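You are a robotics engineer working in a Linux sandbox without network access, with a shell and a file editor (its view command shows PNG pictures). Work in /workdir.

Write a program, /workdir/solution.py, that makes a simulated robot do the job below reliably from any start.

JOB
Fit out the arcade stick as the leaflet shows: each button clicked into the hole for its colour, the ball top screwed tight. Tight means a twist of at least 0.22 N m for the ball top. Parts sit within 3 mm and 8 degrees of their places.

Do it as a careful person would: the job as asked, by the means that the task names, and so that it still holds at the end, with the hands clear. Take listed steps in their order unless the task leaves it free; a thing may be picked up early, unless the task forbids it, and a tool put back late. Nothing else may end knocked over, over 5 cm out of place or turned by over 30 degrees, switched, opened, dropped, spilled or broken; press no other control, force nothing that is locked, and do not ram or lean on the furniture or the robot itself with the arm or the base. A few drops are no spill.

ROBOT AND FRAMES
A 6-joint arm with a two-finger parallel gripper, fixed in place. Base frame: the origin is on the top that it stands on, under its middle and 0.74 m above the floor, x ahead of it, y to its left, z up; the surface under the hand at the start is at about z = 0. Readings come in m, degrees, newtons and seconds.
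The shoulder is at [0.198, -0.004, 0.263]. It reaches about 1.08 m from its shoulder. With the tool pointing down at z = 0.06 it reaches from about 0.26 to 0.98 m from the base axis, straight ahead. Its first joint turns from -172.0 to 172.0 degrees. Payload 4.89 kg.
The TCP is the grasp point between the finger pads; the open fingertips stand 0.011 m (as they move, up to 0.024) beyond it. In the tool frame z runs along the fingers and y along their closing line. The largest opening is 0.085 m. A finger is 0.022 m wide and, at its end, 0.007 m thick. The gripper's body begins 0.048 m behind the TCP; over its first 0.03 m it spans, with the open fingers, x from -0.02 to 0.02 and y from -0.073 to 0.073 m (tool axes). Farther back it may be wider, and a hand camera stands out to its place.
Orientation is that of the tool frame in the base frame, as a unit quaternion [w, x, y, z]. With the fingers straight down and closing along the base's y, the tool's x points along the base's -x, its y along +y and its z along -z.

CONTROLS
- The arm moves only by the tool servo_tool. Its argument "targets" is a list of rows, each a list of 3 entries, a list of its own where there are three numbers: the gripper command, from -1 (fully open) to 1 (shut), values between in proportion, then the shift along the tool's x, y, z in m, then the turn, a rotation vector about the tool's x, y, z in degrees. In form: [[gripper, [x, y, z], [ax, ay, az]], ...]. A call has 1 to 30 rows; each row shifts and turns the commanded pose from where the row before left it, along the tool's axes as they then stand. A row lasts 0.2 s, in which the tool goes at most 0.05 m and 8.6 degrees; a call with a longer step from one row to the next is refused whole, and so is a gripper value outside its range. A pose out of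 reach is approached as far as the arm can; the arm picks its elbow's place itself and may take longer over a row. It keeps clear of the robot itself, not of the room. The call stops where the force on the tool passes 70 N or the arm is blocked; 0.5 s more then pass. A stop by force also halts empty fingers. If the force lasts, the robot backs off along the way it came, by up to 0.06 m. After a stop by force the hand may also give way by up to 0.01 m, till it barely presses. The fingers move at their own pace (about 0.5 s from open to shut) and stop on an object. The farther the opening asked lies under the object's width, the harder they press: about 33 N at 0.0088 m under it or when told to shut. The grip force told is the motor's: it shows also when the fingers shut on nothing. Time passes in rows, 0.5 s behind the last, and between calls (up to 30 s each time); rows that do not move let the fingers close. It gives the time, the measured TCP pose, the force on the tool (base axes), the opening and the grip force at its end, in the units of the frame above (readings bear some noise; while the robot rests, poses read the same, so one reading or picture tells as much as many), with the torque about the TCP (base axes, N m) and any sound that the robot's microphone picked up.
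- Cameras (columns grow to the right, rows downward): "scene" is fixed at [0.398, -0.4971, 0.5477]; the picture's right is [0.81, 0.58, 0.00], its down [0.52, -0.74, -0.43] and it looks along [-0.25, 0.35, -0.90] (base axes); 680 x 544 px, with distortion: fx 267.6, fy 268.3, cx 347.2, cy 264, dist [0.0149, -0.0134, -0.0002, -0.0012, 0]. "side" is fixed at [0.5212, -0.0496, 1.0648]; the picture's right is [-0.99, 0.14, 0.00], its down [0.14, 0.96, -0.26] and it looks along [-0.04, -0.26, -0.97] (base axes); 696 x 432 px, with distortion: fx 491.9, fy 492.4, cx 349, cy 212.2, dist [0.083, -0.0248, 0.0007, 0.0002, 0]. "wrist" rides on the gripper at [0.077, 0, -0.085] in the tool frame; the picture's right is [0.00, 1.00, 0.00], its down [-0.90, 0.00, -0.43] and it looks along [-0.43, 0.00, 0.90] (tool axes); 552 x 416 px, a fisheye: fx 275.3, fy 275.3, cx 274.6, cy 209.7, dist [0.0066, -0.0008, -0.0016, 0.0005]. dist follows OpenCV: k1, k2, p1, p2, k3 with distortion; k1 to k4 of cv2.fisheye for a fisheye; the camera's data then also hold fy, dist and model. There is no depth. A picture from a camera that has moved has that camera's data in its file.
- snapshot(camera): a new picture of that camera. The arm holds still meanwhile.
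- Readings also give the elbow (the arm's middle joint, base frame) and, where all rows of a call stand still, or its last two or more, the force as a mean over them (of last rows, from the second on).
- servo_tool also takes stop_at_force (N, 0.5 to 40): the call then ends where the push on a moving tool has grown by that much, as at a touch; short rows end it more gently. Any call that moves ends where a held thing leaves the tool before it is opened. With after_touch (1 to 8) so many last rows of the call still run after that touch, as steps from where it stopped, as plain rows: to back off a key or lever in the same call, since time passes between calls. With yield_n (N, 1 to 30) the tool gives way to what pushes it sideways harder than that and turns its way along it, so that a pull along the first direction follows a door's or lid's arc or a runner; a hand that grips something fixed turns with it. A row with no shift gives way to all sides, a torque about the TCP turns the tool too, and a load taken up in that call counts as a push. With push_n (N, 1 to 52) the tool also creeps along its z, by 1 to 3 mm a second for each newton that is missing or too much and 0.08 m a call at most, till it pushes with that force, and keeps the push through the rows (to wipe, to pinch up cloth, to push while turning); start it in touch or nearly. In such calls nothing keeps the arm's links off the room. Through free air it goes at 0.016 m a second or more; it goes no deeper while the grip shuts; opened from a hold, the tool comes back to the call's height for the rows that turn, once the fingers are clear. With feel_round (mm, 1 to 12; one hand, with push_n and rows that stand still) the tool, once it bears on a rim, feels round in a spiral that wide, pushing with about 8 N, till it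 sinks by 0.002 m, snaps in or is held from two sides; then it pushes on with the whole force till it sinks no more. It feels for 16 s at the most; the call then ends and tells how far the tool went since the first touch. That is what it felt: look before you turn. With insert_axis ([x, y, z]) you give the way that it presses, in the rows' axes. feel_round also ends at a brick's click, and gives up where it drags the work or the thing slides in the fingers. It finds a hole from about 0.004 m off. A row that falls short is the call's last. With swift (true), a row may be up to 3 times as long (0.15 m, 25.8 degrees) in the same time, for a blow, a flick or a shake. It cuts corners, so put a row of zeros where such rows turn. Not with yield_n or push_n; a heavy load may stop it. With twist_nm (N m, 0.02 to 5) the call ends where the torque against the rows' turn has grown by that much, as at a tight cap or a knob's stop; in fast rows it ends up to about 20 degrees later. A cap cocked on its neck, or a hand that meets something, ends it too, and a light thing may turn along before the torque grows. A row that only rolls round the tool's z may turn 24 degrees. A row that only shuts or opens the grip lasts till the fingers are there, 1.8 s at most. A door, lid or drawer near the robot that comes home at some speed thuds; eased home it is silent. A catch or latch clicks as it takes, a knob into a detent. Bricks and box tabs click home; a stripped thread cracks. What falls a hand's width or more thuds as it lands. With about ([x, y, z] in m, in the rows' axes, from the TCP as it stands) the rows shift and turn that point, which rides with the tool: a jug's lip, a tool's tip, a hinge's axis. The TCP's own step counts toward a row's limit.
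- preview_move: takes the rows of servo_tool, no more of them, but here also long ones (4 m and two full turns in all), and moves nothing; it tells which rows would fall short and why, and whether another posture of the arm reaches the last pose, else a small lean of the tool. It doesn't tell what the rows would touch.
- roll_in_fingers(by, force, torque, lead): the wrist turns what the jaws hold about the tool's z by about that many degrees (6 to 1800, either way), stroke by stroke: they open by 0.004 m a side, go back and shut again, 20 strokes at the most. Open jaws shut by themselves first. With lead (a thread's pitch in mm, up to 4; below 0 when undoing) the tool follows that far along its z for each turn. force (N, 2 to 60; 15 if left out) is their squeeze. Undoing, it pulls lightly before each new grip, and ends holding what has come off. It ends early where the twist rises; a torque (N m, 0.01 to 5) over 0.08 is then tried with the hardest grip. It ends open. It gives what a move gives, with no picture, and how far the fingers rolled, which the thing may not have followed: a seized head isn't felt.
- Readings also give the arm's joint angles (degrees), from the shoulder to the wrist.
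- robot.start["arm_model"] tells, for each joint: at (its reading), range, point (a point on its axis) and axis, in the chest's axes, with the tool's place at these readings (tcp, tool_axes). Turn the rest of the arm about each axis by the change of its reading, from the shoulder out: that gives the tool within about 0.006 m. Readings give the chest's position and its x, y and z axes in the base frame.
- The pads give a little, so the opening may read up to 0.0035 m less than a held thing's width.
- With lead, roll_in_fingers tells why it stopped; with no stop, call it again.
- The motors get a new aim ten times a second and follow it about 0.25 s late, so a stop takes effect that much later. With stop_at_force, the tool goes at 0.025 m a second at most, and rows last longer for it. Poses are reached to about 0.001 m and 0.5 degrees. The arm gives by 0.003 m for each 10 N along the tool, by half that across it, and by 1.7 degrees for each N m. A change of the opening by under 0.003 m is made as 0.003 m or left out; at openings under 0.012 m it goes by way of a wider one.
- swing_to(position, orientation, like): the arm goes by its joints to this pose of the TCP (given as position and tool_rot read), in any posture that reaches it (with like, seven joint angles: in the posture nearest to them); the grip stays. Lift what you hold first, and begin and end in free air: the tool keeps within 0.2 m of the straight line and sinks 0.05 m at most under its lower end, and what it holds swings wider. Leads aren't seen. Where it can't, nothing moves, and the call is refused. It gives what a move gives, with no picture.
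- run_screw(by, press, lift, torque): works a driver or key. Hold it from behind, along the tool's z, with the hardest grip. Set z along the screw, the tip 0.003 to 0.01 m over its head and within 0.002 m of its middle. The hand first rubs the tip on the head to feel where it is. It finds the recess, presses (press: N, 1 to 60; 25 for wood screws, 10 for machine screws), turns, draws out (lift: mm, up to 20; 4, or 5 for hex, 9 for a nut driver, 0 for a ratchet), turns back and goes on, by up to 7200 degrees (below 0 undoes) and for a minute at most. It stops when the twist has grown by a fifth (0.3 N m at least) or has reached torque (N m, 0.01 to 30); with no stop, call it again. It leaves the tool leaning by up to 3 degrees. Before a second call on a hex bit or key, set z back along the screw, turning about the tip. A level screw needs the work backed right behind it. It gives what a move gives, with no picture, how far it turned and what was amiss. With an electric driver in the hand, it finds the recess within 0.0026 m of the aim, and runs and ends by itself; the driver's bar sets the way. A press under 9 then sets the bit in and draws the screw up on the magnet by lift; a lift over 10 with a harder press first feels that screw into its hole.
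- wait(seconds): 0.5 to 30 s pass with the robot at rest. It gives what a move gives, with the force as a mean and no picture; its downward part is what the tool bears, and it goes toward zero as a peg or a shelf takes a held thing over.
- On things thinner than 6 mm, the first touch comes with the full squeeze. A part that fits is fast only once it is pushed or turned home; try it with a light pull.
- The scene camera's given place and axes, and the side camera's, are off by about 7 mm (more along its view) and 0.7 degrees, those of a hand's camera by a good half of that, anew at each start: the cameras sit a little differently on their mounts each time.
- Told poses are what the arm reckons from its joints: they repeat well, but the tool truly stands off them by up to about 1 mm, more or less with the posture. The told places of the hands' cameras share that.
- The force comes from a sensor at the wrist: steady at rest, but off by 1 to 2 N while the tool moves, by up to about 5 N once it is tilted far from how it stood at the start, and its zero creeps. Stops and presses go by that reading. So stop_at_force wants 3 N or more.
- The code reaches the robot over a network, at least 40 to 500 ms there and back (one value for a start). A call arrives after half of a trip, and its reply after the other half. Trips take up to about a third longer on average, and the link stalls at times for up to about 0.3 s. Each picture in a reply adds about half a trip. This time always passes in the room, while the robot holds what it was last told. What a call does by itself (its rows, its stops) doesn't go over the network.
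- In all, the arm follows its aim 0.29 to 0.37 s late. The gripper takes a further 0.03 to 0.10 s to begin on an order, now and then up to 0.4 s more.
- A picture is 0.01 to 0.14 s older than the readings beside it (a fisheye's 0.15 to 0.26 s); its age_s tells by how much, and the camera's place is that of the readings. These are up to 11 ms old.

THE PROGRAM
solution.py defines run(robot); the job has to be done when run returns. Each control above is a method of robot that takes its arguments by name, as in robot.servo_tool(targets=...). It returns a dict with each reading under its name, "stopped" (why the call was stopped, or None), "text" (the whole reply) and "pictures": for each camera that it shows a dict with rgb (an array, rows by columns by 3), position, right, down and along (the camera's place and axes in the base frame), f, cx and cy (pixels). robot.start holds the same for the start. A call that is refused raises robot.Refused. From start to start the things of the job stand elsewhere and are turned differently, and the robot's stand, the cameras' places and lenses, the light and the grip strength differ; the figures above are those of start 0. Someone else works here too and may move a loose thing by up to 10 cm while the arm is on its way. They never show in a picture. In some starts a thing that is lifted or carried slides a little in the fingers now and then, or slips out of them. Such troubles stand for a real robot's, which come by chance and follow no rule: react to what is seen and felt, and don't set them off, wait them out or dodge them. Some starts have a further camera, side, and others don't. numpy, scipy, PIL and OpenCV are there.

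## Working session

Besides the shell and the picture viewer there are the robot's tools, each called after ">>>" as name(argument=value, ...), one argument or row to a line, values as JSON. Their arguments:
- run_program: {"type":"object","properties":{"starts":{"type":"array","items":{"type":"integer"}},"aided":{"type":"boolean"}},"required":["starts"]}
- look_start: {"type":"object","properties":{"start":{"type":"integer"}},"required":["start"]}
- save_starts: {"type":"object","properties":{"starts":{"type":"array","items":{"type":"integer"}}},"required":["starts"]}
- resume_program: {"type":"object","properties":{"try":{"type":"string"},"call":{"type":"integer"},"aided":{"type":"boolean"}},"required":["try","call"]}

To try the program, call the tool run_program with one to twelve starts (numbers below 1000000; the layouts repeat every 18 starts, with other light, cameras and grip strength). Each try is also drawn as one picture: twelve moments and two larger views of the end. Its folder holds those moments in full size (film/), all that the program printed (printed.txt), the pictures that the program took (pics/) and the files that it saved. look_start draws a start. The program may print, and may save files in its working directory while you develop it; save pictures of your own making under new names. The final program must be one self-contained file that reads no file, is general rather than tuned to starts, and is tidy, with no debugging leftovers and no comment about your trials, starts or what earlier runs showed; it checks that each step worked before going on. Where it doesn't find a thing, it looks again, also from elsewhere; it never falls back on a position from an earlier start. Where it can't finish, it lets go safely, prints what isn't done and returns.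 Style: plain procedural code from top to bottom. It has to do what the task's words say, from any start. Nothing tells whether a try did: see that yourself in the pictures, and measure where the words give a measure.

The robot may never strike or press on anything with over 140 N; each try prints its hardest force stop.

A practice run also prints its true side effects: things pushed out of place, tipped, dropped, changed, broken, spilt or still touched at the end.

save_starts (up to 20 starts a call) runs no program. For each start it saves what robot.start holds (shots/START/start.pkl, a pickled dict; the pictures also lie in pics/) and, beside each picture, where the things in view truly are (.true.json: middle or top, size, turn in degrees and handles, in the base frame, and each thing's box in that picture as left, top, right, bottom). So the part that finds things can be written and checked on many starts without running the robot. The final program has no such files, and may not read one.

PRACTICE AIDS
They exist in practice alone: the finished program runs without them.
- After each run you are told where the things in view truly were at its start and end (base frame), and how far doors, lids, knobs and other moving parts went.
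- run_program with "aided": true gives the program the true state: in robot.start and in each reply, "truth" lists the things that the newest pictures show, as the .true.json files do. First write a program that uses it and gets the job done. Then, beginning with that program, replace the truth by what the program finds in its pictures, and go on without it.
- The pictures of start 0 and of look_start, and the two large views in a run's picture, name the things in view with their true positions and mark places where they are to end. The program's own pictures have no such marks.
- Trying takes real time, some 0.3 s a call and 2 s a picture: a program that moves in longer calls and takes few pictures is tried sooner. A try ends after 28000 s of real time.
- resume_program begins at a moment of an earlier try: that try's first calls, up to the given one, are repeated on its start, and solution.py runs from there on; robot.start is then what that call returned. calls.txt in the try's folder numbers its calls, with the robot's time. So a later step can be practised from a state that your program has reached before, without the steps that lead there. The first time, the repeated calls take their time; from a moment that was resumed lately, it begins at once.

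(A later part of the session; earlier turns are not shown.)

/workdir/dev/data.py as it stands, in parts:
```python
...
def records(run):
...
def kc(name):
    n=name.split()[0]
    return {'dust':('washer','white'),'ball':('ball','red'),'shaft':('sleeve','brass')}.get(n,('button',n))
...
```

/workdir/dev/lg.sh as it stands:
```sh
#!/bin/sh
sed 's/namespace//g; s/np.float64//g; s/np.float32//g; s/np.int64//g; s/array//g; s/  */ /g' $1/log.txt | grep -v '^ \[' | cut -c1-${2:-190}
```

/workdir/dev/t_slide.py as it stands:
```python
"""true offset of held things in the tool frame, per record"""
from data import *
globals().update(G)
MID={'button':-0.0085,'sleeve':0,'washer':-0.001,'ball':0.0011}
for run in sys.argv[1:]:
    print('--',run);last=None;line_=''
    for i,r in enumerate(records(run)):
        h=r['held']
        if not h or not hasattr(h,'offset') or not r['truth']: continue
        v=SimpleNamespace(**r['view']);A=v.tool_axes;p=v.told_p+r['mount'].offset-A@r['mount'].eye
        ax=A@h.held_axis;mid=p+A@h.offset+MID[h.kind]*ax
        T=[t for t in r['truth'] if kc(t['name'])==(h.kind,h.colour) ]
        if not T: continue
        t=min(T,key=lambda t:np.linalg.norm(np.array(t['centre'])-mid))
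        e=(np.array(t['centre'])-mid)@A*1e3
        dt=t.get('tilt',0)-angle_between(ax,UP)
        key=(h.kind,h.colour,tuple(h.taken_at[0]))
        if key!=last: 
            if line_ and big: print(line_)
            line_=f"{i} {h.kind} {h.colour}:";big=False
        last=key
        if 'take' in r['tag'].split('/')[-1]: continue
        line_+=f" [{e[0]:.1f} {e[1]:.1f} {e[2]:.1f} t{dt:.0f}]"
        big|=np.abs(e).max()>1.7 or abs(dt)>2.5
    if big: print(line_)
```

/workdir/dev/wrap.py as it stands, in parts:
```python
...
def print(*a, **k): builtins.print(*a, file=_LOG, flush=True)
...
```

>>> run_program(
  starts=[58,59,62,63,64,65,66,67,68,69,70,78],
  aided=true,
)

```text
start 58: the program ran to its end; ended at 523 s after 326 calls; force stops 0; side effects: none; picture: runs/021_start58/film.png
truly, at the start (base frame, m): shaft sleeve middle [0.354, -0.122, 0.023], turned 160.0 degrees; dust washer middle [0.305, -0.04, 0.02], turned -90.0 degrees; red arcade button middle [0.455, -0.703, 0.015], turned 124.0 degrees; orange arcade button middle [0.25, -0.708, 0.015], turned 105.0 degrees; yellow arcade button middle [0.197, -0.523, 0.023], turned 129.0 degrees; white arcade button middle [0.27, -0.572, 0.023], turned 101.0 degrees; blue arcade button middle [0.426, -0.518, 0.023], turned 161.0 degrees; teal arcade button middle [0.207, -0.62, 0.023], turned -90.0 degrees; green arcade button middle [0.127, -0.599, 0.016], turned -96.0 degrees; white arcade button middle [0.325, -0.708, 0.015], turned -112.0 degrees; ball top middle [0.431, -0.014, 0.024], turned 70.0 degrees; arcade stick case middle [0.305, -0.32, 0.054], turned -90.0 degrees; green project board middle [0.305, -0.32, 0.012], turned -90.0 degrees
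truly, at the end (base frame, m): shaft sleeve middle [0.354, -0.122, 0.023], turned 160.0 degrees; dust washer middle [0.305, -0.04, 0.02], turned -90.0 degrees; red arcade button middle [0.321, -0.324, 0.054], turned 155.0 degrees; orange arcade button middle [0.335, -0.36, 0.054], turned 115.0 degrees; yellow arcade button middle [0.335, -0.397, 0.054], turned 163.0 degrees; white arcade button middle [0.288, -0.426, 0.054], turned 130.0 degrees; blue arcade button middle [0.426, -0.518, 0.023], turned 161.0 degrees; teal arcade button middle [0.346, -0.495, 0.023], turned -57.0 degrees; green arcade button middle [0.295, -0.39, 0.054], turned -4.0 degrees; white arcade button middle [0.328, -0.433, 0.054], turned -114.0 degrees; ball top middle [0.431, -0.014, 0.024], turned 70.0 degrees; arcade stick case middle [0.305, -0.32, 0.054], turned -90.0 degrees; leaflet middle [0.565, -0.32, 0.133], turned -90.0 degrees; green project board middle [0.305, -0.32, 0.012], turned -90.0 degrees

start 59: the program ran to its end; ended at 851 s after 453 calls; force stops 0; side effects: none; picture: runs/021_start59/film.png
truly, at the start (base frame, m): shaft sleeve middle [0.361, 0.851, 0.023], turned 83.0 degrees; dust washer middle [0.255, 0.91, 0.02], turned -90.0 degrees; red arcade button middle [0.085, 0.395, 0.016], turned 87.0 degrees; orange arcade button middle [0.237, 0.373, 0.023], turned 171.0 degrees; yellow arcade button middle [0.166, 0.438, 0.023], turned -134.0 degrees; white arcade button middle [0.185, 0.313, 0.023], turned -139.0 degrees; blue arcade button middle [0.355, 0.425, 0.023], turned -90.0 degrees; teal arcade button middle [0.252, 0.236, 0.015], turned 170.0 degrees; green arcade button middle [0.359, 0.242, 0.015], turned 60.0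 degrees; white arcade button middle [0.087, 0.324, 0.015], turned -23.0 degrees; ball top middle [0.139, 0.871, 0.024], turned 80.0 degrees; arcade stick case middle [0.255, 0.63, 0.054], turned -90.0 degrees; green project board middle [0.255, 0.63, 0.012], turned -90.0 degrees
truly, at the end (base frame, m): shaft sleeve middle [0.253, 0.716, 0.074], turned 80.0 degrees; dust washer middle [0.252, 0.716, 0.061], turned -154.0 degrees; red arcade button middle [0.271, 0.626, 0.054], turned 79.0 degrees; orange arcade button middle [0.285, 0.59, 0.054], turned -178.0 degrees; yellow arcade button middle [0.285, 0.553, 0.054], turned -132.0 degrees; white arcade button middle [0.238, 0.524, 0.054], turned -89.0 degrees; blue arcade button middle [0.231, 0.633, 0.054], turned -91.0 degrees; teal arcade button middle [0.245, 0.597, 0.054], turned 112.0 degrees; green arcade button middle [0.245, 0.56, 0.054], turned 101.0 degrees; white arcade button middle [0.278, 0.517, 0.054], turned -28.0 degrees; ball top middle [0.253, 0.715, 0.105], turned 53.0 degrees; arcade stick case middle [0.255, 0.63, 0.054], turned -90.0 degrees; green project board middle [0.255, 0.63, 0.012], turned -90.0 degrees; leaflet middle [0.515, 0.63, 0.133], turned -90.0 degrees

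start 62: the program ran to its end; ended at 932 s after 457 calls; force stops 0; side effects: none; picture: runs/021_start62/film.png
truly, at the start (base frame, m): shaft sleeve middle [0.746, -0.332, 0.023], turned 112.0 degrees; dust washer middle [0.91, -0.205, 0.02], turned -180.0 degrees; red arcade button middle [0.355, -0.318, 0.023], turned -63.0 degrees; orange arcade button middle [0.236, -0.177, 0.015], turned -126.0 degrees; yellow arcade button middle [0.366, -0.18, 0.023], turned -2.0 degrees; white arcade button middle [0.36, -0.261, 0.023], turned 170.0 degrees; blue arcade button middle [0.425, -0.305, 0.023], turned 180.0 degrees; teal arcade button middle [0.438, -0.145, 0.023], turned -69.0 degrees; green arcade button middle [0.405, -0.035, 0.016], turned -14.0 degrees; white arcade button middle [0.309, -0.026, 0.016], turned 6.0 degrees; ball top middle [0.821, -0.102, 0.024], turned -170.0 degrees; leaflet middle [0.632, -0.467, 0.133], turned -179.0 degrees
truly, at the end (base frame, m): shaft sleeve middle [0.716, -0.202, 0.074], turned 117.0 degrees; dust washer middle [0.716, -0.202, 0.061], turned 173.0 degrees; red arcade button middle [0.627, -0.221, 0.054], turned -102.0 degrees; orange arcade button middle [0.59, -0.235, 0.054], turned -132.0 degrees; yellow arcade button middle [0.554, -0.235, 0.054], turned 11.0 degrees; white arcade button middle [0.517, -0.228, 0.054], turned -165.0 degrees; blue arcade button middle [0.634, -0.181, 0.054], turned -146.0 degrees; teal arcade button middle [0.597, -0.195, 0.054], turned -61.0 degrees; green arcade button middle [0.561, -0.195, 0.054], turned 42.0 degrees; white arcade button middle [0.524, -0.188, 0.054], turned 138.0 degrees; ball top middle [0.716, -0.202, 0.105], turned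 155.0 degrees; arcade stick case middle [0.631, -0.205, 0.054], turned -180.0 degrees; green project board middle [0.63, -0.205, 0.012], turned 180.0 degrees; leaflet middle [0.632, -0.467, 0.133], turned -179.0 degrees

start 63: the program ran to its end; ended at 758 s after 403 calls; force stops 0; side effects: none; picture: runs/021_start63/film.png
truly, at the start (base frame, m): shaft sleeve middle [0.767, -0.354, 0.023], turned 134.0 degrees; dust washer middle [0.86, -0.305, 0.02], turned -180.0 degrees; red arcade button middle [0.349, -0.331, 0.023], turned -87.0 degrees; orange arcade button middle [0.377, -0.181, 0.023], turned -116.0 degrees; yellow arcade button middle [0.188, -0.336, 0.015], turned 115.0 degrees; white arcade button middle [0.265, -0.428, 0.023], turned 114.0 degrees; blue arcade button middle [0.356, -0.393, 0.023], turned -122.0 degrees; teal arcade button middle [0.268, -0.145, 0.015], turned 69.0 degrees; green arcade button middle [0.352, -0.265, 0.023], turned -83.0 degrees; white arcade button middle [0.3, -0.273, 0.023], turned 180.0 degrees; ball top middle [0.78, -0.18, 0.024], turned -95.0 degrees
truly, at the end (base frame, m): shaft sleeve middle [0.665, -0.302, 0.074], turned 142.0 degrees; dust washer middle [0.665, -0.302, 0.061], turned 165.0 degrees; red arcade button middle [0.577, -0.32, 0.054], turned -71.0 degrees; orange arcade button middle [0.54, -0.335, 0.054], turned -48.0 degrees; yellow arcade button middle [0.504, -0.335, 0.054], turned 85.0 degrees; white arcade button middle [0.467, -0.328, 0.054], turned 139.0 degrees; blue arcade button middle [0.584, -0.28, 0.054], turned -124.0 degrees; teal arcade button middle [0.547, -0.295, 0.054], turned -132.0 degrees; green arcade button middle [0.511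, -0.295, 0.054], turned -33.0 degrees; white arcade button middle [0.474, -0.288, 0.054], turned -100.0 degrees; ball top middle [0.666, -0.302, 0.105], turned -125.0 degrees; arcade stick case middle [0.581, -0.304, 0.054], turned -180.0 degrees; green project board middle [0.58, -0.305, 0.012], turned 180.0 degrees; leaflet middle [0.559, -0.563, 0.133], turned 180.0 degrees

start 64: the program ran to its end; ended at 985 s after 477 calls; force stops 0; side effects: none; picture: runs/021_start64/film.png
truly, at the start (base frame, m): shaft sleeve middle [0.489, -0.444, 0.023], turned -98.0 degrees; dust washer middle [0.81, -0.305, 0.02], turned -180.0 degrees; red arcade button middle [0.349, -0.129, 0.016], turned 148.0 degrees; orange arcade button middle [0.264, -0.145, 0.015], turned -52.0 degrees; yellow arcade button middle [0.138, -0.395, 0.015], turned 116.0 degrees; white arcade button middle [0.183, -0.141, 0.015], turned -100.0 degrees; blue arcade button middle [0.325, -0.405, 0.023], turned -180.0 degrees; teal arcade button middle [0.316, -0.213, 0.023], turned -113.0 degrees; green arcade button middle [0.248, -0.401, 0.023], turned -89.0 degrees; white arcade button middle [0.228, -0.321, 0.023], turned -73.0 degrees; ball top middle [0.757, -0.339, 0.024], turned 104.0 degrees
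truly, at the end (base frame, m): shaft sleeve middle [0.616, -0.301, 0.074], turned -72.0 degrees; dust washer middle [0.616, -0.301, 0.061], turned 177.0 degrees; red arcade button middle [0.527, -0.32, 0.054], turned 169.0 degrees; orange arcade button middle [0.491, -0.334, 0.054], turned -71.0 degrees; yellow arcade button middle [0.454, -0.335, 0.054], turned 162.0 degrees; white arcade button middle [0.424, -0.288, 0.054], turned -19.0 degrees; blue arcade button middle [0.534, -0.28, 0.054], turned 175.0 degrees; teal arcade button middle [0.497, -0.294, 0.054], turned -41.0 degrees; green arcade button middle [0.461, -0.295, 0.054], turned -48.0 degrees; white arcade button middle [0.418, -0.328, 0.054], turned -54.0 degrees; ball top middle [0.616, -0.301, 0.105], turned 82.0 degrees; arcade stick case middle [0.531, -0.304, 0.054], turned -180.0 degrees; green project board middle [0.53, -0.305, 0.012], turned -180.0 degrees; leaflet middle [0.59, -0.567, 0.133], turned -180.0 degrees

start 65: the program ran to its end; ended at 400 s after 232 calls; force stops 0; side effects: none; picture: runs/021_start65/film.png
truly, at the start (base frame, m): shaft sleeve middle [0.551, 0.066, 0.023], turned -67.0 degrees; dust washer middle [0.385, 0.046, 0.02], turned -45.0 degrees; red arcade button middle [0.623, -0.447, 0.016], turned -41.0 degrees; orange arcade button middle [0.717, -0.472, 0.023], turned -40.0 degrees; yellow arcade button middle [0.728, -0.362, 0.023], turned 126.0 degrees; white arcade button middle [0.876, -0.195, 0.016], turned 165.0 degrees; blue arcade button middle [0.782, -0.216, 0.023], turned -40.0 degrees; teal arcade button middle [0.822, -0.447, 0.015], turned 132.0 degrees; green arcade button middle [0.922, -0.24, 0.016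], turned -50.0 degrees; white arcade button middle [0.776, -0.301, 0.023], turned 140.0 degrees; ball top middle [0.457, 0.085, 0.024], turned 85.0 degrees; leaflet middle [0.767, 0.032, 0.133], turned -45.0 degrees
truly, at the end (base frame, m): shaft sleeve middle [0.551, 0.066, 0.023], turned -67.0 degrees; dust washer middle [0.385, 0.046, 0.02], turned -45.0 degrees; red arcade button middle [0.598, -0.144, 0.054], turned 72.0 degrees; orange arcade button middle [0.633, -0.16, 0.054], turned -29.0 degrees; yellow arcade button middle [0.659, -0.185, 0.054], turned 124.0 degrees; white arcade button middle [0.876, -0.195, 0.016], turned 165.0 degrees; blue arcade button middle [0.782, -0.216, 0.023], turned -40.0 degrees; teal arcade button middle [0.822, -0.447, 0.015], turned 132.0 degrees; green arcade button middle [0.922, -0.24, 0.016], turned -50.0 degrees; white arcade button middle [0.68, -0.216, 0.054], turned 138.0 degrees; ball top middle [0.457, 0.085, 0.024], turned 85.0 degrees; leaflet middle [0.767, 0.032, 0.133], turned -45.0 degrees; arcade stick case middle [0.583, -0.152, 0.054], turned -45.0 degrees; green project board middle [0.583, -0.152, 0.012], turned -45.0 degrees

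start 66: the program ran to its end; ended at 1016 s after 531 calls; force stops 0; side effects: none; picture: runs/021_start66/film.png
truly, at the start (base frame, m): shaft sleeve middle [0.803, -0.229, 0.023], turned 162.0 degrees; dust washer middle [0.86, -0.205, 0.02], turned -180.0 degrees; red arcade button middle [0.349, -0.038, 0.016], turned 176.0 degrees; orange arcade button middle [0.322, -0.325, 0.023], turned 171.0 degrees; yellow arcade button middle [0.375, -0.173, 0.023], turned 180.0 degrees; white arcade button middle [0.19, -0.255, 0.015], turned -74.0 degrees; blue arcade button middle [0.375, -0.305, 0.023], turned 180.0 degrees; teal arcade button middle [0.187, -0.149, 0.015], turned -135.0 degrees; green arcade button middle [0.355, -0.239, 0.023], turned 180.0 degrees; white arcade button middle [0.266, -0.333, 0.023], turned -63.0 degrees; ball top middle [0.794, -0.158, 0.024], turned -159.0 degrees; arcade stick case middle [0.58, -0.205, 0.054], turned 180.0 degrees; green project board middle [0.58, -0.205, 0.012], turned 180.0 degrees; leaflet middle [0.58, -0.465, 0.133], turned 180.0 degrees
truly, at the end (base frame, m): shaft sleeve middle [0.666, -0.203, 0.074], turned 160.0 degrees; dust washer middle [0.666, -0.202, 0.061], turned 6.0 degrees; red arcade button middle [0.577, -0.221, 0.054], turned 149.0 degrees; orange arcade button middle [0.541, -0.235, 0.054], turned 160.0 degrees; yellow arcade button middle [0.504, -0.235, 0.054], turned -170.0 degrees; white arcade button middle [0.468, -0.228, 0.054], turned -24.0 degrees; blue arcade button middle [0.584, -0.181, 0.054], turned 172.0 degrees; teal arcade button middle [0.547, -0.195, 0.054], turned -86.0 degrees; green arcade button middle [0.511, -0.195, 0.054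], turned -92.0 degrees; white arcade button middle [0.474, -0.188, 0.054], turned -13.0 degrees; ball top middle [0.666, -0.203, 0.105], turned 176.0 degrees; arcade stick case middle [0.581, -0.205, 0.054], turned -180.0 degrees; green project board middle [0.58, -0.205, 0.012], turned 180.0 degrees; leaflet middle [0.58, -0.465, 0.133], turned 180.0 degrees

start 67: the program ran to its end; ended at 1079 s after 550 calls; force stops 0; side effects: none; picture: runs/021_start67/film.png
truly, at the start (base frame, m): shaft sleeve middle [0.65, -0.384, 0.023], turned 110.0 degrees; dust washer middle [0.91, -0.255, 0.02], turned -180.0 degrees; red arcade button middle [0.409, -0.138, 0.023], turned -62.0 degrees; orange arcade button middle [0.356, -0.304, 0.023], turned -92.0 degrees; yellow arcade button middle [0.425, -0.223, 0.023], turned -180.0 degrees; white arcade button middle [0.249, -0.41, 0.015], turned 78.0 degrees; blue arcade button middle [0.425, -0.355, 0.023], turned -180.0 degrees; teal arcade button middle [0.343, -0.08, 0.016], turned -172.0 degrees; green arcade button middle [0.372, -0.246, 0.023], turned -139.0 degrees; white arcade button middle [0.239, -0.193, 0.015], turned -73.0 degrees; ball top middle [0.878, -0.2, 0.024], turned -30.0 degrees; arcade stick case middle [0.63, -0.255, 0.054], turned 180.0 degrees; leaflet middle [0.628, -0.517, 0.133], turned -179.0 degrees; green project board middle [0.63, -0.255, 0.012], turned 180.0 degrees
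truly, at the end (base frame, m): shaft sleeve middle [0.716, -0.252, 0.074], turned 147.0 degrees; dust washer middle [0.716, -0.252, 0.061], turned 113.0 degrees; red arcade button middle [0.627, -0.271, 0.054], turned -138.0 degrees; orange arcade button middle [0.591, -0.285, 0.054], turned -3.0 degrees; yellow arcade button middle [0.554, -0.285, 0.054], turned -168.0 degrees; white arcade button middle [0.517, -0.278, 0.054], turned 117.0 degrees; blue arcade button middle [0.634, -0.231, 0.054], turned -137.0 degrees; teal arcade button middle [0.597, -0.245, 0.054], turned 97.0 degrees; green arcade button middle [0.561, -0.245, 0.054], turned -129.0 degrees; white arcade button middle [0.524, -0.238, 0.054], turned -17.0 degrees; ball top middle [0.716, -0.252, 0.105], turned -65.0 degrees; arcade stick case middle [0.631, -0.255, 0.054], turned -180.0 degrees; green project board middle [0.63, -0.255, 0.012], turned -180.0 degrees; leaflet middle [0.628, -0.517, 0.133], turned -179.0 degrees

start 68: the program ran to its end; ended at 1406 s after 673 calls; force stops 0; side effects: none; picture: runs/021_start68/film.png
truly, at the start (base frame, m): shaft sleeve middle [0.784, -0.237, 0.023], turned -147.0 degrees; dust washer middle [0.86, -0.205, 0.02], turned -180.0 degrees; red arcade button middle [0.389, -0.076, 0.023], turned -82.0 degrees; orange arcade button middle [0.315, -0.328, 0.023], turned -95.0 degrees; yellow arcade button middle [0.375, -0.173, 0.023], turned -180.0 degrees; white arcade button middle [0.321, -0.241, 0.023], turned -176.0 degrees; blue arcade button middle [0.375, -0.305, 0.023], turned -180.0 degrees; teal arcade button middle [0.268, -0.028, 0.016], turned -2.0 degrees; green arcade button middle [0.188,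 -0.268, 0.015], turned 121.0 degrees; white arcade button middle [0.306, -0.141, 0.023], turned 93.0 degrees; ball top middle [0.797, -0.099, 0.024], turned 77.0 degrees
truly, at the end (base frame, m): shaft sleeve middle [0.784, -0.237, 0.023], turned -147.0 degrees; dust washer middle [0.86, -0.205, 0.02], turned -180.0 degrees; red arcade button middle [0.576, -0.221, 0.054], turned -76.0 degrees; orange arcade button middle [0.54, -0.235, 0.054], turned -10.0 degrees; yellow arcade button middle [0.503, -0.235, 0.054], turned -177.0 degrees; white arcade button middle [0.467, -0.228, 0.054], turned -151.0 degrees; blue arcade button middle [0.375, -0.305, 0.023], turned 180.0 degrees; teal arcade button middle [0.139, 0.034, 0.016], turned 59.0 degrees; green arcade button middle [0.51, -0.195, 0.054], turned -138.0 degrees; white arcade button middle [0.474, -0.188, 0.054], turned 139.0 degrees; ball top middle [0.797, -0.099, 0.024], turned 77.0 degrees; arcade stick case middle [0.58, -0.205, 0.054], turned -180.0 degrees; green project board middle [0.58, -0.205, 0.012], turned -180.0 degrees; teal t-shirt middle [1.17, -0.211, 0.041], its own corners (two of the hem, then the upper outer ends) [[1.267, -0.2, 0.003], [1.163, -0.227, 0.002], [1.246, -0.074, 0.013], [1.242, -0.267, 0.001]], the middle of its top edge [1.062, -0.176, 0.004], 12% lying open

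start 69: the program ran to its end; ended at 929 s after 446 calls; force stops 0; side effects: none; picture: runs/021_start69/film.png
truly, at the start (base frame, m): shaft sleeve middle [0.434, -0.427, 0.023], turned -38.0 degrees; dust washer middle [0.305, -0.14, 0.02], turned -90.0 degrees; red arcade button middle [0.451, -0.81, 0.015], turned 95.0 degrees; orange arcade button middle [0.347, -0.704, 0.023], turned 23.0 degrees; yellow arcade button middle [0.231, -0.629, 0.023], turned -43.0 degrees; white arcade button middle [0.479, -0.687, 0.016], turned 85.0 degrees; blue arcade button middle [0.368, -0.612, 0.023], turned 83.0 degrees; teal arcade button middle [0.179, -0.718, 0.023], turned -55.0 degrees; green arcade button middle [0.269, -0.804, 0.015], turned 58.0 degrees; white arcade button middle [0.248, -0.716, 0.023], turned 45.0 degrees; ball top middle [0.366, -0.128, 0.024], turned -180.0 degrees; leaflet middle [0.565, -0.42, 0.133], turned -90.0 degrees; arcade stick case middle [0.305, -0.42, 0.054], turned -90.0 degrees; green project board middle [0.305, -0.42, 0.012], turned -90.0 degrees
truly, at the end (base frame, m): shaft sleeve middle [0.303, -0.333, 0.074], turned -51.0 degrees; dust washer middle [0.303, -0.333, 0.061], turned -103.0 degrees; red arcade button middle [0.321, -0.422, 0.054], turned 34.0 degrees; orange arcade button middle [0.335, -0.458, 0.054], turned 28.0 degrees; yellow arcade button middle [0.335, -0.495, 0.054], turned 18.0 degrees; white arcade button middle [0.288, -0.525, 0.054], turned -154.0 degrees; blue arcade button middle [0.281, -0.415, 0.054], turned 109.0 degrees; teal arcade button middle [0.295, -0.452, 0.054], turned -17.0 degrees; green arcade button middle [0.295, -0.488, 0.054], turned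 -61.0 degrees; white arcade button middle [0.328, -0.531, 0.054], turned 48.0 degrees; ball top middle [0.303, -0.333, 0.105], turned 138.0 degrees; arcade stick case middle [0.305, -0.418, 0.054], turned -90.0 degrees; green project board middle [0.305, -0.42, 0.012], turned -90.0 degrees; leaflet middle [0.565, -0.42, 0.133], turned -90.0 degrees

start 70: the program ran to its end; ended at 835 s after 443 calls; force stops 0; side effects: none; picture: runs/021_start70/film.png
truly, at the start (base frame, m): shaft sleeve middle [0.818, -0.388, 0.023], turned 115.0 degrees; dust washer middle [0.91, -0.255, 0.02], turned 180.0 degrees; red arcade button middle [0.334, -0.154, 0.023], turned -93.0 degrees; orange arcade button middle [0.317, -0.225, 0.023], turned 165.0 degrees; yellow arcade button middle [0.406, -0.094, 0.019], turned 176.0 degrees; white arcade button middle [0.252, -0.248, 0.015], turned 18.0 degrees; blue arcade button middle [0.434, -0.365, 0.023], turned -163.0 degrees; teal arcade button middle [0.325, -0.416, 0.019], turned -4.0 degrees; green arcade button middle [0.407, -0.215, 0.023], turned -55.0 degrees; white arcade button middle [0.395, -0.154, 0.023], turned 96.0 degrees; ball top middle [0.893, -0.393, 0.024], turned -158.0 degrees; arcade stick case middle [0.63, -0.255, 0.054], turned 180.0 degrees
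truly, at the end (base frame, m): shaft sleeve middle [0.716, -0.253, 0.074], turned 111.0 degrees; dust washer middle [0.716, -0.252, 0.061], turned 174.0 degrees; red arcade button middle [0.627, -0.271, 0.054], turned -91.0 degrees; orange arcade button middle [0.59, -0.285, 0.054], turned 161.0 degrees; yellow arcade button middle [0.554, -0.285, 0.054], turned 91.0 degrees; white arcade button middle [0.517, -0.278, 0.054], turned 54.0 degrees; blue arcade button middle [0.634, -0.231, 0.054], turned -177.0 degrees; teal arcade button middle [0.597, -0.245, 0.054], turned 48.0 degrees; green arcade button middle [0.561, -0.245, 0.054], turned -4.0 degrees; white arcade button middle [0.524, -0.238, 0.054], turned 85.0 degrees; ball top middle [0.716, -0.253, 0.105], turned 175.0 degrees; arcade stick case middle [0.631, -0.255, 0.054], turned -180.0 degrees; green project board middle [0.63, -0.255, 0.012], turned 180.0 degrees; leaflet middle [0.63, -0.523, 0.133], turned 180.0 degrees

start 78: the program ran to its end; ended at 1070 s after 572 calls; force stops 0; side effects: none; picture: runs/021_start78/film.png
truly, at the start (base frame, m): shaft sleeve middle [0.843, -0.374, 0.023], turned -31.0 degrees; dust washer middle [0.91, -0.255, 0.02], turned 180.0 degrees; red arcade button middle [0.405, -0.157, 0.023], turned 180.0 degrees; orange arcade button middle [0.253, -0.315, 0.015], turned 6.0 degrees; yellow arcade button middle [0.417, -0.071, 0.016], turned 24.0 degrees; white arcade button middle [0.343, -0.077, 0.016], turned 11.0 degrees; blue arcade button middle [0.425, -0.355, 0.023], turned 180.0 degrees; teal arcade button middle [0.418, -0.23, 0.023], turned 56.0 degrees; green arcade button middle [0.405, -0.289, 0.023], turned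 180.0 degrees; white arcade button middle [0.309, -0.238, 0.023], turned -14.0 degrees; ball top middle [0.868, -0.059, 0.017], turned -21.0 degrees; arcade stick case middle [0.63, -0.255, 0.054], turned 180.0 degrees; green project board middle [0.63, -0.255, 0.012], turned 180.0 degrees
truly, at the end (base frame, m): shaft sleeve middle [0.716, -0.252, 0.074], turned -33.0 degrees; dust washer middle [0.716, -0.253, 0.061], turned 174.0 degrees; red arcade button middle [0.627, -0.271, 0.054], turned -110.0 degrees; orange arcade button middle [0.591, -0.285, 0.054], turned 5.0 degrees; yellow arcade button middle [0.554, -0.285, 0.054], turned 94.0 degrees; white arcade button middle [0.524, -0.238, 0.054], turned 174.0 degrees; blue arcade button middle [0.634, -0.231, 0.054], turned 167.0 degrees; teal arcade button middle [0.597, -0.245, 0.054], turned 108.0 degrees; green arcade button middle [0.561, -0.245, 0.054], turned -94.0 degrees; white arcade button middle [0.518, -0.278, 0.054], turned -12.0 degrees; ball top middle [0.716, -0.252, 0.105], turned 36.0 degrees; arcade stick case middle [0.631, -0.255, 0.054], turned -180.0 degrees; green project board middle [0.63, -0.255, 0.012], turned -180.0 degrees; leaflet middle [0.63, -0.515, 0.133], turned 180.0 degrees
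```

```bash
cd /workdir; for s in 58 65 68; do echo "--- $s"; dev/lg.sh runs/021_start$s 200 | tail -n 45 | grep -v "^line up"; done
```

```text
--- 58
plan button teal inf False
The teal button: no way was found to take the part.
SETBACK None

== button teal 448.6
measure teal 2 ('button', ([ 0.3458, -0.4949, 0.0148]), ([-0.0005, 0.0173, -0.9999]), ([0.59, 0.63, 0.48, 0.48]))
plan button teal inf False
The teal button: no way was found to take the part.
SETBACK None

== button teal 457.2
measure teal 2 ('button', ([ 0.3453, -0.4957, 0.0145]), ([-0.0334, -0.0694, -0.997 ]), ([0.52, 0.58, 0.5 , 0.47]))
plan button teal inf False
The teal button: no way was found to take the part.
SETBACK None

== button teal 465.8
measure teal 2 ('button', ([ 0.346 , -0.4945, 0.0148]), ([ 0.0018, 0.0493, -0.9988]), ([0.6 , 0.65, 0.5 , 0.48]))
plan button teal inf False
The teal button: no way was found to take the part.
SETBACK None

== button teal 474.4
measure teal 4 ('button', ([ 0.345 , -0.497 , 0.0154]), ([-0.0608, -0.13 , -0.9896]), ([0.45, 0.57, 0.53, 0.5 ]))
plan button teal inf False
The teal button: no way was found to take the part.
SETBACK None

== button teal 492.1
measure teal 2 ('button', ([ 0.3457, -0.4953, 0.0148]), ([-0.0115, -0.0069, -0.9999]), ([0.55, 0.62, 0.51, 0.45]))
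plan button teal inf False
The teal button: no way was found to take the part.
SETBACK None

== button teal 500.7
measure teal 4 ('button', ([ 0.3454, -0.4959, 0.0147]), ([-0.0264, -0.0434, -0.9987]), ([0.52, 0.58, 0.49, 0.41]))
plan button teal inf False
The teal button: no way was found to take the part.
SETBACK None
Not done: the teal button.
Not done: the blue button.
Not done: the brass sleeve.
Not done: the white washer.
Not done: the red ball.
real time 610 cpu 26
--- 65
SETBACK None

== button white 341.4
measure white 2 ('button', ([ 0.8823, -0.1888, 0.0168]), ([0.6652, 0.7387, 0.1089]), ([0.75, 0.78, 0.55, 0.51]))
plan button white inf False
The white button: no way was found to take the part.
SETBACK None

== button white 350.7
measure white 2 ('button', ([ 0.8823, -0.189 , 0.0168]), ([0.6636, 0.7419, 0.0962]), ([0.76, 0.78, 0.59, 0.48]))
plan button white inf False
The white button: no way was found to take the part.
SETBACK None

== button white 359.9
measure white 2 ('button', ([ 0.8822, -0.1888, 0.0164]), ([0.6644, 0.7395, 0.1081]), ([0.76, 0.79, 0.53, 0.51]))
plan button white inf False
The white button: no way was found to take the part.
SETBACK None

== button white 369.2
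measure white 2 ('button', ([ 0.8825, -0.1888, 0.0165]), ([0.6627, 0.7426, 0.0966]), ([0.78, 0.82, 0.59, 0.51]))
plan button white inf False
The white button: no way was found to take the part.
SETBACK None

== button white 378.5
measure white 2 ('button', ([ 0.8825, -0.1889, 0.0164]), ([0.664 , 0.741 , 0.1002]), ([0.76, 0.8 , 0.55, 0.53]))
plan button white inf False
The white button: no way was found to take the part.
SETBACK None

== button white 387.8
measure white 2 ('button', ([ 0.8823, -0.1888, 0.0167]), ([0.6682, 0.7343, 0.1196]), ([0.74, 0.76, 0.59, 0.49]))
plan button white inf False
The white button: no way was found to take the part.
SETBACK None
Not done: the white button.
Not done: the green button.
Not done: the teal button.
Not done: the blue button.
Not done: the brass sleeve.
Not done: the white washer.
Not done: the red ball.
real time 523 cpu 23
--- 68
listed [('red', ([ 0.797, -0.097, 0.026]), 0.98), ('white', ([ 0.86 , -0.205, 0.026]), 0.96), ('blue', ([ 0.375, -0.305, 0.026]), 0.92), ('brass', ([ 0.782, -0.237, 0.026]), 0.77), ('teal', ([ 1.2 , -
measure teal 0 None
measure teal 2 ('button', ([ 1.0826, -0.1202, 0.1323]), ([ 0., -0., 1.]), ([0.18, 0.13, 0.13, 0.13]))
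measure teal 0 None
measure teal 0 None
measure teal 2 ('button', ([ 1.1244, -0.2657, 0.0602]), ([-0., 0., 1.]), ([0.12, 0.07, 0.05, 0.05]))
measure teal 1 None
measure teal 2 ('button', ([ 1.0961, -0.1793, 0.0213]), ([-0.13 , 0.9322, 0.3378]), ([0.25, 0.26, 0.19, 0.19]))
The teal button: no teal button was found.
SETBACK None

== button teal 1145.4
listed [('red', ([ 0.797, -0.1 , 0.026]), 0.99), ('white', ([ 0.86 , -0.205, 0.026]), 0.95), ('brass', ([ 0.785, -0.237, 0.026]), 0.95), ('blue', ([ 0.375, -0.305, 0.026]), 0.89), ('teal', ([0.142, 0.
measure teal 1 None
listed [('red', ([ 0.797, -0.1 , 0.026]), 0.98), ('white', ([ 0.86 , -0.205, 0.026]), 0.96), ('blue', ([ 0.375, -0.305, 0.026]), 0.95), ('brass', ([ 0.782, -0.237, 0.026]), 0.79), ('teal', ([ 1.202, -
measure teal 0 None
measure teal 0 None
measure teal 2 ('button', ([ 1.1235, -0.143 , 0.017 ]), ([ 0.9934, 0.1106, -0.0302]), ([0.24, 0.26, 0.18, 0.18]))
measure teal 2 ('button', ([ 1.0946, -0.185 , 0.0373]), ([0., 0., 1.]), ([0.25, 0.21, 0.18, 0.17]))
measure teal 2 ('button', ([ 1.124 , -0.1224, 0.1693]), ([-0., -0., 1.]), ([0.16, 0.11, 0.11, 0.11]))
measure teal 0 None
measure teal 0 None
The teal button: no teal button was found.
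SETBACK None

== button teal 1255.1
listed [('blue', ([ 0.375, -0.305, 0.026]), 0.99), ('red', ([ 0.797, -0.097, 0.026]), 0.98), ('white', ([ 0.86 , -0.205, 0.026]), 0.96), ('teal', ([0.14 , 0.035, 0.018]), 0.92), ('brass', ([ 0.782, -0
measure teal 1 None
measure teal 0 None
listed [('red', ([ 0.797, -0.097, 0.026]), 0.98), ('white', ([ 0.86 , -0.205, 0.026]), 0.96), ('blue', ([ 0.375, -0.305, 0.026]), 0.93), ('brass', ([ 0.785, -0.237, 0.026]), 0.8), ('teal', ([ 1.112, -
measure teal 2 ('button', ([ 1.0806, -0.1196, 0.135 ]), ([-0., -0., 1.]), ([0.17, 0.12, 0.12, 0.11]))
measure teal 0 None
measure teal 2 ('button', ([ 1.1094, -0.2794, 0.0752]), ([-0.9838, -0.1571, -0.0865]), ([0.18, 0.09, 0.06, 0.05]))
measure teal 0 None
measure teal 0 None
measure teal 1 None
measure teal 2 ('button', ([ 1.1025, -0.1998, 0.1013]), ([-0., 0., 1.]), ([0.13, 0.07, 0.05, 0.04]))
The teal button: no teal button was found.
SETBACK None
Not done: the teal button.
Not done: the blue button.
Not done: the brass sleeve.
Not done: the white washer.
Not done: the red ball.
real time 1762 cpu 87
```

```bash
cd /workdir && dev/py dev/t_slide.py runs/021_*; for s in 59 62 63 64 66 67 69 70 78; do echo "--- $s"; dev/lg.sh runs/021_start$s 120 | grep -E "^(The|SETBACK|felt|Stopped|Not done|real)"; done
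```

```text
-- runs/021_start58
25 button yellow: [-1.8 0.3 -0.9 t-0] [-1.0 0.2 -1.1 t1] [-1.5 0.3 -0.9 t-0] [-1.2 0.2 -0.8 t-0]
59 button green: [1.6 1.0 1.1 t4] [1.7 0.4 1.6 t4] [1.7 0.6 1.5 t3]
-- runs/021_start59
40 button red: [-1.7 0.4 1.9 t0]
103 washer white: [0.2 -0.2 -0.8 t2] [0.4 -0.1 0.1 t3] [0.4 -0.1 -0.1 t3] [0.3 -0.5 0.1 t2]
-- runs/021_start62
-- runs/021_start63
85 washer white: [-1.1 0.3 -0.2 t2] [-2.2 0.3 -0.6 t2]
-- runs/021_start64
-- runs/021_start65
-- runs/021_start66
109 washer white: [0.6 -0.3 -0.4 t179] [0.4 -0.1 -1.0 t180] [0.4 -0.4 -0.8 t180] [0.8 -0.4 -0.9 t180]
-- runs/021_start67
125 washer white: [0.5 0.4 0.8 t180] [0.3 0.4 0.1 t180] [0.6 0.5 0.0 t180]
-- runs/021_start68
-- runs/021_start69
-- runs/021_start70
91 washer white: [0.0 -0.5 -2.0 t1] [-0.4 -0.4 -1.7 t2] [-0.4 -0.6 -1.8 t2] [-0.4 -0.6 -1.8 t2]
-- runs/021_start78
130 ball red: [0.1 0.8 0.4 t14]
--- 59
felt round [ -0.3452 -0.0088 -10.2484] None
The green button: the part has moved.
SETBACK None
real time 1056 cpu 25
--- 62
felt round [-0.1162 -0.6421 -8.1195] stopped in row 2: it sank and bears again, or is held from two sides; the commanded
felt round [ 1.3294 0.6808 -5.9195] stopped in row 2: it sank and bears again, or is held from two sides; the commanded 
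real time 1090 cpu 26
--- 63
felt round [ 0.0405 -0.4093 -5.0233] stopped in row 2: it sank and bears again, or is held from two sides; the commanded
real time 932 cpu 21
--- 64
real time 1132 cpu 28
--- 66
The teal button: the part did not get there.
SETBACK stopped in row 10: the held thing left the tool; the commanded pose is now the measured one
The white washer: the part did not get there.
SETBACK stopped in row 8: the held thing left the tool; the commanded pose is now the measured one
The white washer: the part was lost in lifting.
SETBACK stopped in row 4: the held thing left the tool; the commanded pose is now the measured one
The white washer: the part was lost in lifting.
SETBACK stopped in row 3: the held thing left the tool; the commanded pose is now the measured one
real time 1183 cpu 30
--- 67
felt round [ 0.8099 0.0484 -9.5872] stopped in row 2: it sank and bears again, or is held from two sides; the commanded 
felt round [ 0.9027 0.4102 -8.7047] stopped in row 2: it sank and bears again, or is held from two sides; the commanded 
The teal button: the part was lost in lifting.
SETBACK stopped in row 6: the held thing left the tool; the commanded pose is now the measured one
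The blue button: the grip is not on the part.
SETBACK None
The white washer: the part did not get there.
SETBACK stopped in row 10: the held thing left the tool; the commanded pose is now the measured one
felt round [ 0.815 1.192 -7.6771] stopped in row 2: it sank and bears again, or is held from two sides; the commanded po
real time 1299 cpu 38
--- 69
felt round [ 0.8656 0.1151 -10.6395] stopped in row 2: it sank and bears again, or is held from two sides; the commanded
felt round [-0.2547 1.3879 -9.0334] None
felt round [ 0.2372 0.1885 -1.644 ] stopped in row 2: it sank and bears again, or is held from two sides; the commanded 
felt round [ 0.1577 -0.7802 -5.331 ] stopped in row 2: it sank and bears again, or is held from two sides; the commanded
real time 1112 cpu 23
--- 70
The red button: the part has moved.
SETBACK None
real time 1015 cpu 25
--- 78
The white button: the grip is not on the part.
SETBACK None
The white button: the part was lost in lifting.
SETBACK stopped in row 7: the held thing left the tool; the commanded pose is now the measured one
felt round [-0.1681 0.1038 -1.6021] stopped in row 2: it sank and bears again, or is held from two sides; the commanded 
felt round [ 0.3309 -0.312 -4.6129] stopped in row 2: it sank and bears again, or is held from two sides; the commanded 
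real time 1235 cpu 43
```

```bash
cd /workdir && echo "--- 68"; dev/lg.sh runs/021_start68 170 | sed -n '/== button teal/,$p' | head -24; echo "--- 58"; dev/lg.sh runs/021_start58 170 | sed -n '/== button teal/,$p' | head -16;  echo "--- 66"; dev/lg.sh runs/021_start66 170 | sed -n '/== washer/,/== ball/p' | grep -v "^line up"
```

```text
--- 68
== button teal 407.8
measure teal 2 ('button', ([ 0.2668, -0.0197, 0.0162]), ([-0.0418, 0.994 , 0.1016]), ([0.93, 0.94, 0.73, 0.66]))
plan button teal 204.0 (((42), 0.005, 0), False, 'tilt', (43.0), ([ 0.2839, -0.0794, 0.0456]), (42.0))
before grasp [ 0.5877 -0.6774 0.0973] 0.72
in hand button [ 0.7084 0.019 -1.9824] 1.3 0.49
The teal button: the part did not get there.
SETBACK stopped in row 6: the held thing left the tool; the commanded pose is now the measured one

== button teal 452.4
measure teal 0 None
listed [('red', ([ 0.797, -0.1 , 0.026]), 0.98), ('blue', ([ 0.375, -0.305, 0.026]), 0.98), ('white', ([ 0.86 , -0.205, 0.026]), 0.97), ('teal', ([0.142, 0.033, 0.018]), 
measure teal 1 None
listed [('red', ([ 0.797, -0.1 , 0.026]), 0.98), ('white', ([ 0.86 , -0.205, 0.026]), 0.96), ('blue', ([ 0.375, -0.305, 0.026]), 0.94), ('brass', ([ 0.785, -0.237, 0.026]
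measure teal 0 None
measure teal 2 ('button', ([ 1.093 , -0.1771, 0.0356]), ([0.0191, 0.9549, 0.2962]), ([0.25, 0.16, 0.16, 0.15]))
measure teal 0 None
measure teal 0 None
measure teal 3 ('button', ([ 1.0852, -0.1203, 0.1281]), ([0., 0., 1.]), ([0.16, 0.13, 0.11, 0.09]))
measure teal 1 None
measure teal 2 ('button', ([ 1.1726, -0.1339, 0.0364]), ([ 0.5079, -0.8416, 0.1835]), ([0.26, 0.17, 0.16, 0.15]))
The teal button: no teal button was found.
SETBACK None

== button teal 581.8
--- 58
== button teal 373.1
measure teal 1 None
listed [('red', ([ 0.43 , -0.012, 0.026]), 0.98), ('white', ([ 0.305, -0.04 , 0.026]), 0.97), ('teal', ([ 0.283, -0.575, 0.026]), 0.95), ('blue', ([ 0.425, -0.517, 0.026]
measure teal 2 ('button', ([ 0.2833, -0.5758, 0.0316]), ([-0., -0., 1.]), ([0.72, 0.78, 0.55, 0.47]))
plan button teal 42.0 (((-10), 0.005, 0), True, 'tilt', (10.0), ([ 0.0365, -0.0118, 0.093 ]), (10.0))
before grasp [-0.5171 0.1481 0.0111] 0.69
in hand button [ 0.0874 0.1258 -0.3491] 2.4 0.55
The teal button: the part did not get there.
SETBACK stopped in row 6: the held thing left the tool; the commanded pose is now the measured one

== button teal 424.1
measure teal 0 None
listed [('red', ([ 0.43 , -0.015, 0.026]), 0.99), ('brass', ([ 0.355, -0.122, 0.026]), 0.95), ('blue', ([ 0.425, -0.517, 0.026]), 0.94), ('white', ([ 0.305, -0.04 , 0.026
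measure teal 2 ('button', ([ 0.3458, -0.4952, 0.0148]), ([-0.0143, -0.0088, -0.9999]), ([0.6 , 0.62, 0.52, 0.49]))
plan button teal inf False
The teal button: no way was found to take the part.
--- 66
== washer white 599.2
measure white 2 ('washer', ([ 0.8605, -0.2047, 0.0203]), ([-0., 0., 1.]), ([0.94, 0.98, 0.43, 0.41]))
plan washer white 13.0 ((0, 0.004, 0), True, 'tilt', (0.0), ([-0.085 , -0.0022, 0.0877]), (0.0))
before grasp [ 0.0285 -0.0328 0.0039] 0.97
in hand washer [ 0.3174 0.0829 -1.2065] 0.2 0.72
The white washer: the part did not get there.
SETBACK stopped in row 8: the held thing left the tool; the commanded pose is now the measured one

== washer white 633.2
measure white 0 None
listed [('red', ([ 0.796, -0.158, 0.025]), 0.97), ('white', ([ 0.786, -0.21 , 0.025]), 0.93)]
measure white 2 ('washer', ([ 0.7846, -0.2083, 0.0094]), ([-0., 0., 1.]), ([0.91, 0.96, 0.42, 0.41]))
plan washer white 98.0 ((20, -0.001, (-0.011)), True, 'tilt', (20.0), ([-0.0831, -0.0033, 0.095 ]), (20.0))
before grasp [ 0.0606 -0.0372 -0.0006] 0.93
in hand washer [-0.1737 0.0428 0.6044] 0.4 0.81
The white washer: the part was lost in lifting.
SETBACK stopped in row 4: the held thing left the tool; the commanded pose is now the measured one

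== washer white 685.6
measure white 2 ('washer', ([ 0.7845, -0.2087, 0.0095]), ([0., 0., 1.]), ([0.91, 0.95, 0.42, 0.41]))
plan washer white 96.0 ((-20, -0.001, (0.011)), True, 'tilt', (20.0), ([-0.0828, -0.0028, 0.095 ]), (20.0))
before grasp [-0.4118 -0.2592 -0.0102] 0.92
in hand washer [0.4346 0.0324 0.1799] 0.5 0.81
The white washer: the part was lost in lifting.
SETBACK stopped in row 3: the held thing left the tool; the commanded pose is now the measured one

== washer white 722.5
measure white 2 ('washer', ([ 0.7831, -0.2075, 0.0093]), ([-0., 0., 1.]), ([0.91, 0.97, 0.41, 0.39]))
plan washer white 98.0 ((20, -0.001, (-0.011)), True, 'tilt', (20.0), ([-0.0831, -0.0033, 0.095 ]), (20.0))
before grasp [ 0.1356 -0.0911 0.0034] 0.93
in hand washer [0.025 0.0067 0.21 ] 0.7 0.77
in hand washer [ 0.3343 0.3018 -0.6591] 3.7 0.35
in hand washer [ 0.0078 0.1587 -0.2965] 5.6 0.46
lowered [ 0.1513 -0.0277 -0.4211] False [-0.4, 0.1, 0.7]
seat washer white [-0.0295 -0.0919 1.0399] 0.83 0.74

== ball red 778.5
```

```bash
cd /workdir && cat > dev/t_track.py <<'E'
"""moves of loose things by truth between records"""
from data import *
for run in sys.argv[1:]:
    print('--',run);last={}
    for i,r in enumerate(records(run)):
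        T=r['truth'] or []
        for t in T:
            if t['name'].split()[-1] not in ('button','sleeve','washer','top','case','leaflet','board'): continue
            c=np.array(t['centre']);n=t['name']
            L=last.setdefault(n,[])
            if L and min(np.linalg.norm(c-x) for x in L)>0.004 and (c[2]<0.04 or t['name'].split()[-1] in('case','leaflet')) and not (n.startswith('white') and len(L)<2) and not (r['held'] and kc(n)==(r['held'].kind,r['held'].colour)):
                print(i,r['t'],r['tag'][-30:],n,L[-1],'->',c,t.get('tilt'))
            if not L or min(np.linalg.norm(c-x) for x in L)>0.004: L.append(c)
E
dev/py dev/t_track.py runs/020_start5[4,5,7] runs/020_start6* runs/021_*
```

```text
-- runs/020_start54
-- runs/020_start55
59 366.4 /find_part/measure/go_and_look green arcade button [0.21 0.34 0.05] -> [0.209 0.34  0.023] 0
-- runs/020_start57
-- runs/020_start60
23 139.7 /find_part/measure/go_and_look yellow arcade button [ 0.341 -0.165  0.054] -> [ 0.339 -0.165  0.023] 0
55 360.7 /find_part/measure/go_and_look white arcade button [ 0.34  -0.165  0.055] -> [ 0.341 -0.166  0.023] 0
-- runs/020_start61
-- runs/021_start58
64 381.4 /find_part/measure/go_and_look teal arcade button [ 0.207 -0.62   0.023] -> [ 0.284 -0.575  0.023] 0
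72 427.4 /find_part/measure/go_and_look teal arcade button [ 0.284 -0.575  0.023] -> [ 0.346 -0.495  0.023] 180
-- runs/021_start59
41 234.4 /find_part/measure/go_and_look red arcade button [0.164 0.381 0.052] -> [0.165 0.38  0.023] 0
59 362.6 do_step/bring/take/reach_for green arcade button [0.359 0.242 0.015] -> [0.397 0.167 0.015] 0
-- runs/021_start62
49 309.5 /find_part/measure/go_and_look white arcade button [ 0.34  -0.115  0.054] -> [ 0.341 -0.116  0.023] 0
62 410.6 /find_part/measure/go_and_look green arcade button [ 0.341 -0.116  0.052] -> [ 0.341 -0.116  0.023] 0
-- runs/021_start63
-- runs/021_start64
42 269.8 /find_part/measure/go_and_look red arcade button [ 0.28  -0.306  0.053] -> [ 0.28  -0.306  0.023] 0
-- runs/021_start65
12 49.0 /find_part/measure/go_and_look white arcade button [ 0.776 -0.301  0.023] -> [ 0.862 -0.301  0.023] 0
-- runs/021_start66
37 240.1 /find_part/measure/go_and_look red arcade button [ 0.331 -0.161  0.053] -> [ 0.331 -0.162  0.023] 0
62 432.4 /find_part/measure/go_and_look teal arcade button [ 0.187 -0.149  0.015] -> [ 0.29  -0.161  0.023] 0
93 636.9 /find_part/measure/go_and_look dust washer [ 0.86  -0.205  0.02 ] -> [ 0.784 -0.209  0.009] 180
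-- runs/021_start67
64 420.5 /find_part/measure/go_and_look teal arcade button [ 0.343 -0.08   0.016] -> [ 0.342 -0.084  0.016] 84
69 467.0 /find_part/measure/go_and_look teal arcade button [ 0.339 -0.209  0.055] -> [ 0.341 -0.21   0.023] 0
-- runs/021_start68
63 457.8 /find_part/measure/go_and_look teal arcade button [ 0.268 -0.028  0.016] -> [0.139 0.034 0.016] 84
-- runs/021_start69
-- runs/021_start70
36 201.2 do_step/bring/take/reach_for red arcade button [ 0.334 -0.154  0.023] -> [ 0.342 -0.209  0.023] 0
102 600.7 /find_part/measure/go_and_look ball top [ 0.841 -0.255  0.054] -> [ 0.84  -0.255  0.024] 0
-- runs/021_start78
23 112.1 /find_part/measure/go_and_look white arcade button [ 0.337 -0.147  0.023] -> [ 0.345 -0.154  0.023] 0
37 205.9 /find_part/measure/go_and_look yellow arcade button [ 0.341 -0.166  0.051] -> [ 0.341 -0.166  0.023] 0
70 422.1 /find_part/measure/go_and_look white arcade button [ 0.339 -0.166  0.052] -> [ 0.34  -0.164  0.023] 0
124 776.1 /find_part/measure/go_and_look ball top [ 0.84  -0.255  0.055] -> [ 0.84  -0.255  0.025] 89
131 831.8 /find_part/measure/go_and_look ball top [ 0.381 -0.257  0.052] -> [ 0.376 -0.255  0.024] 0
```

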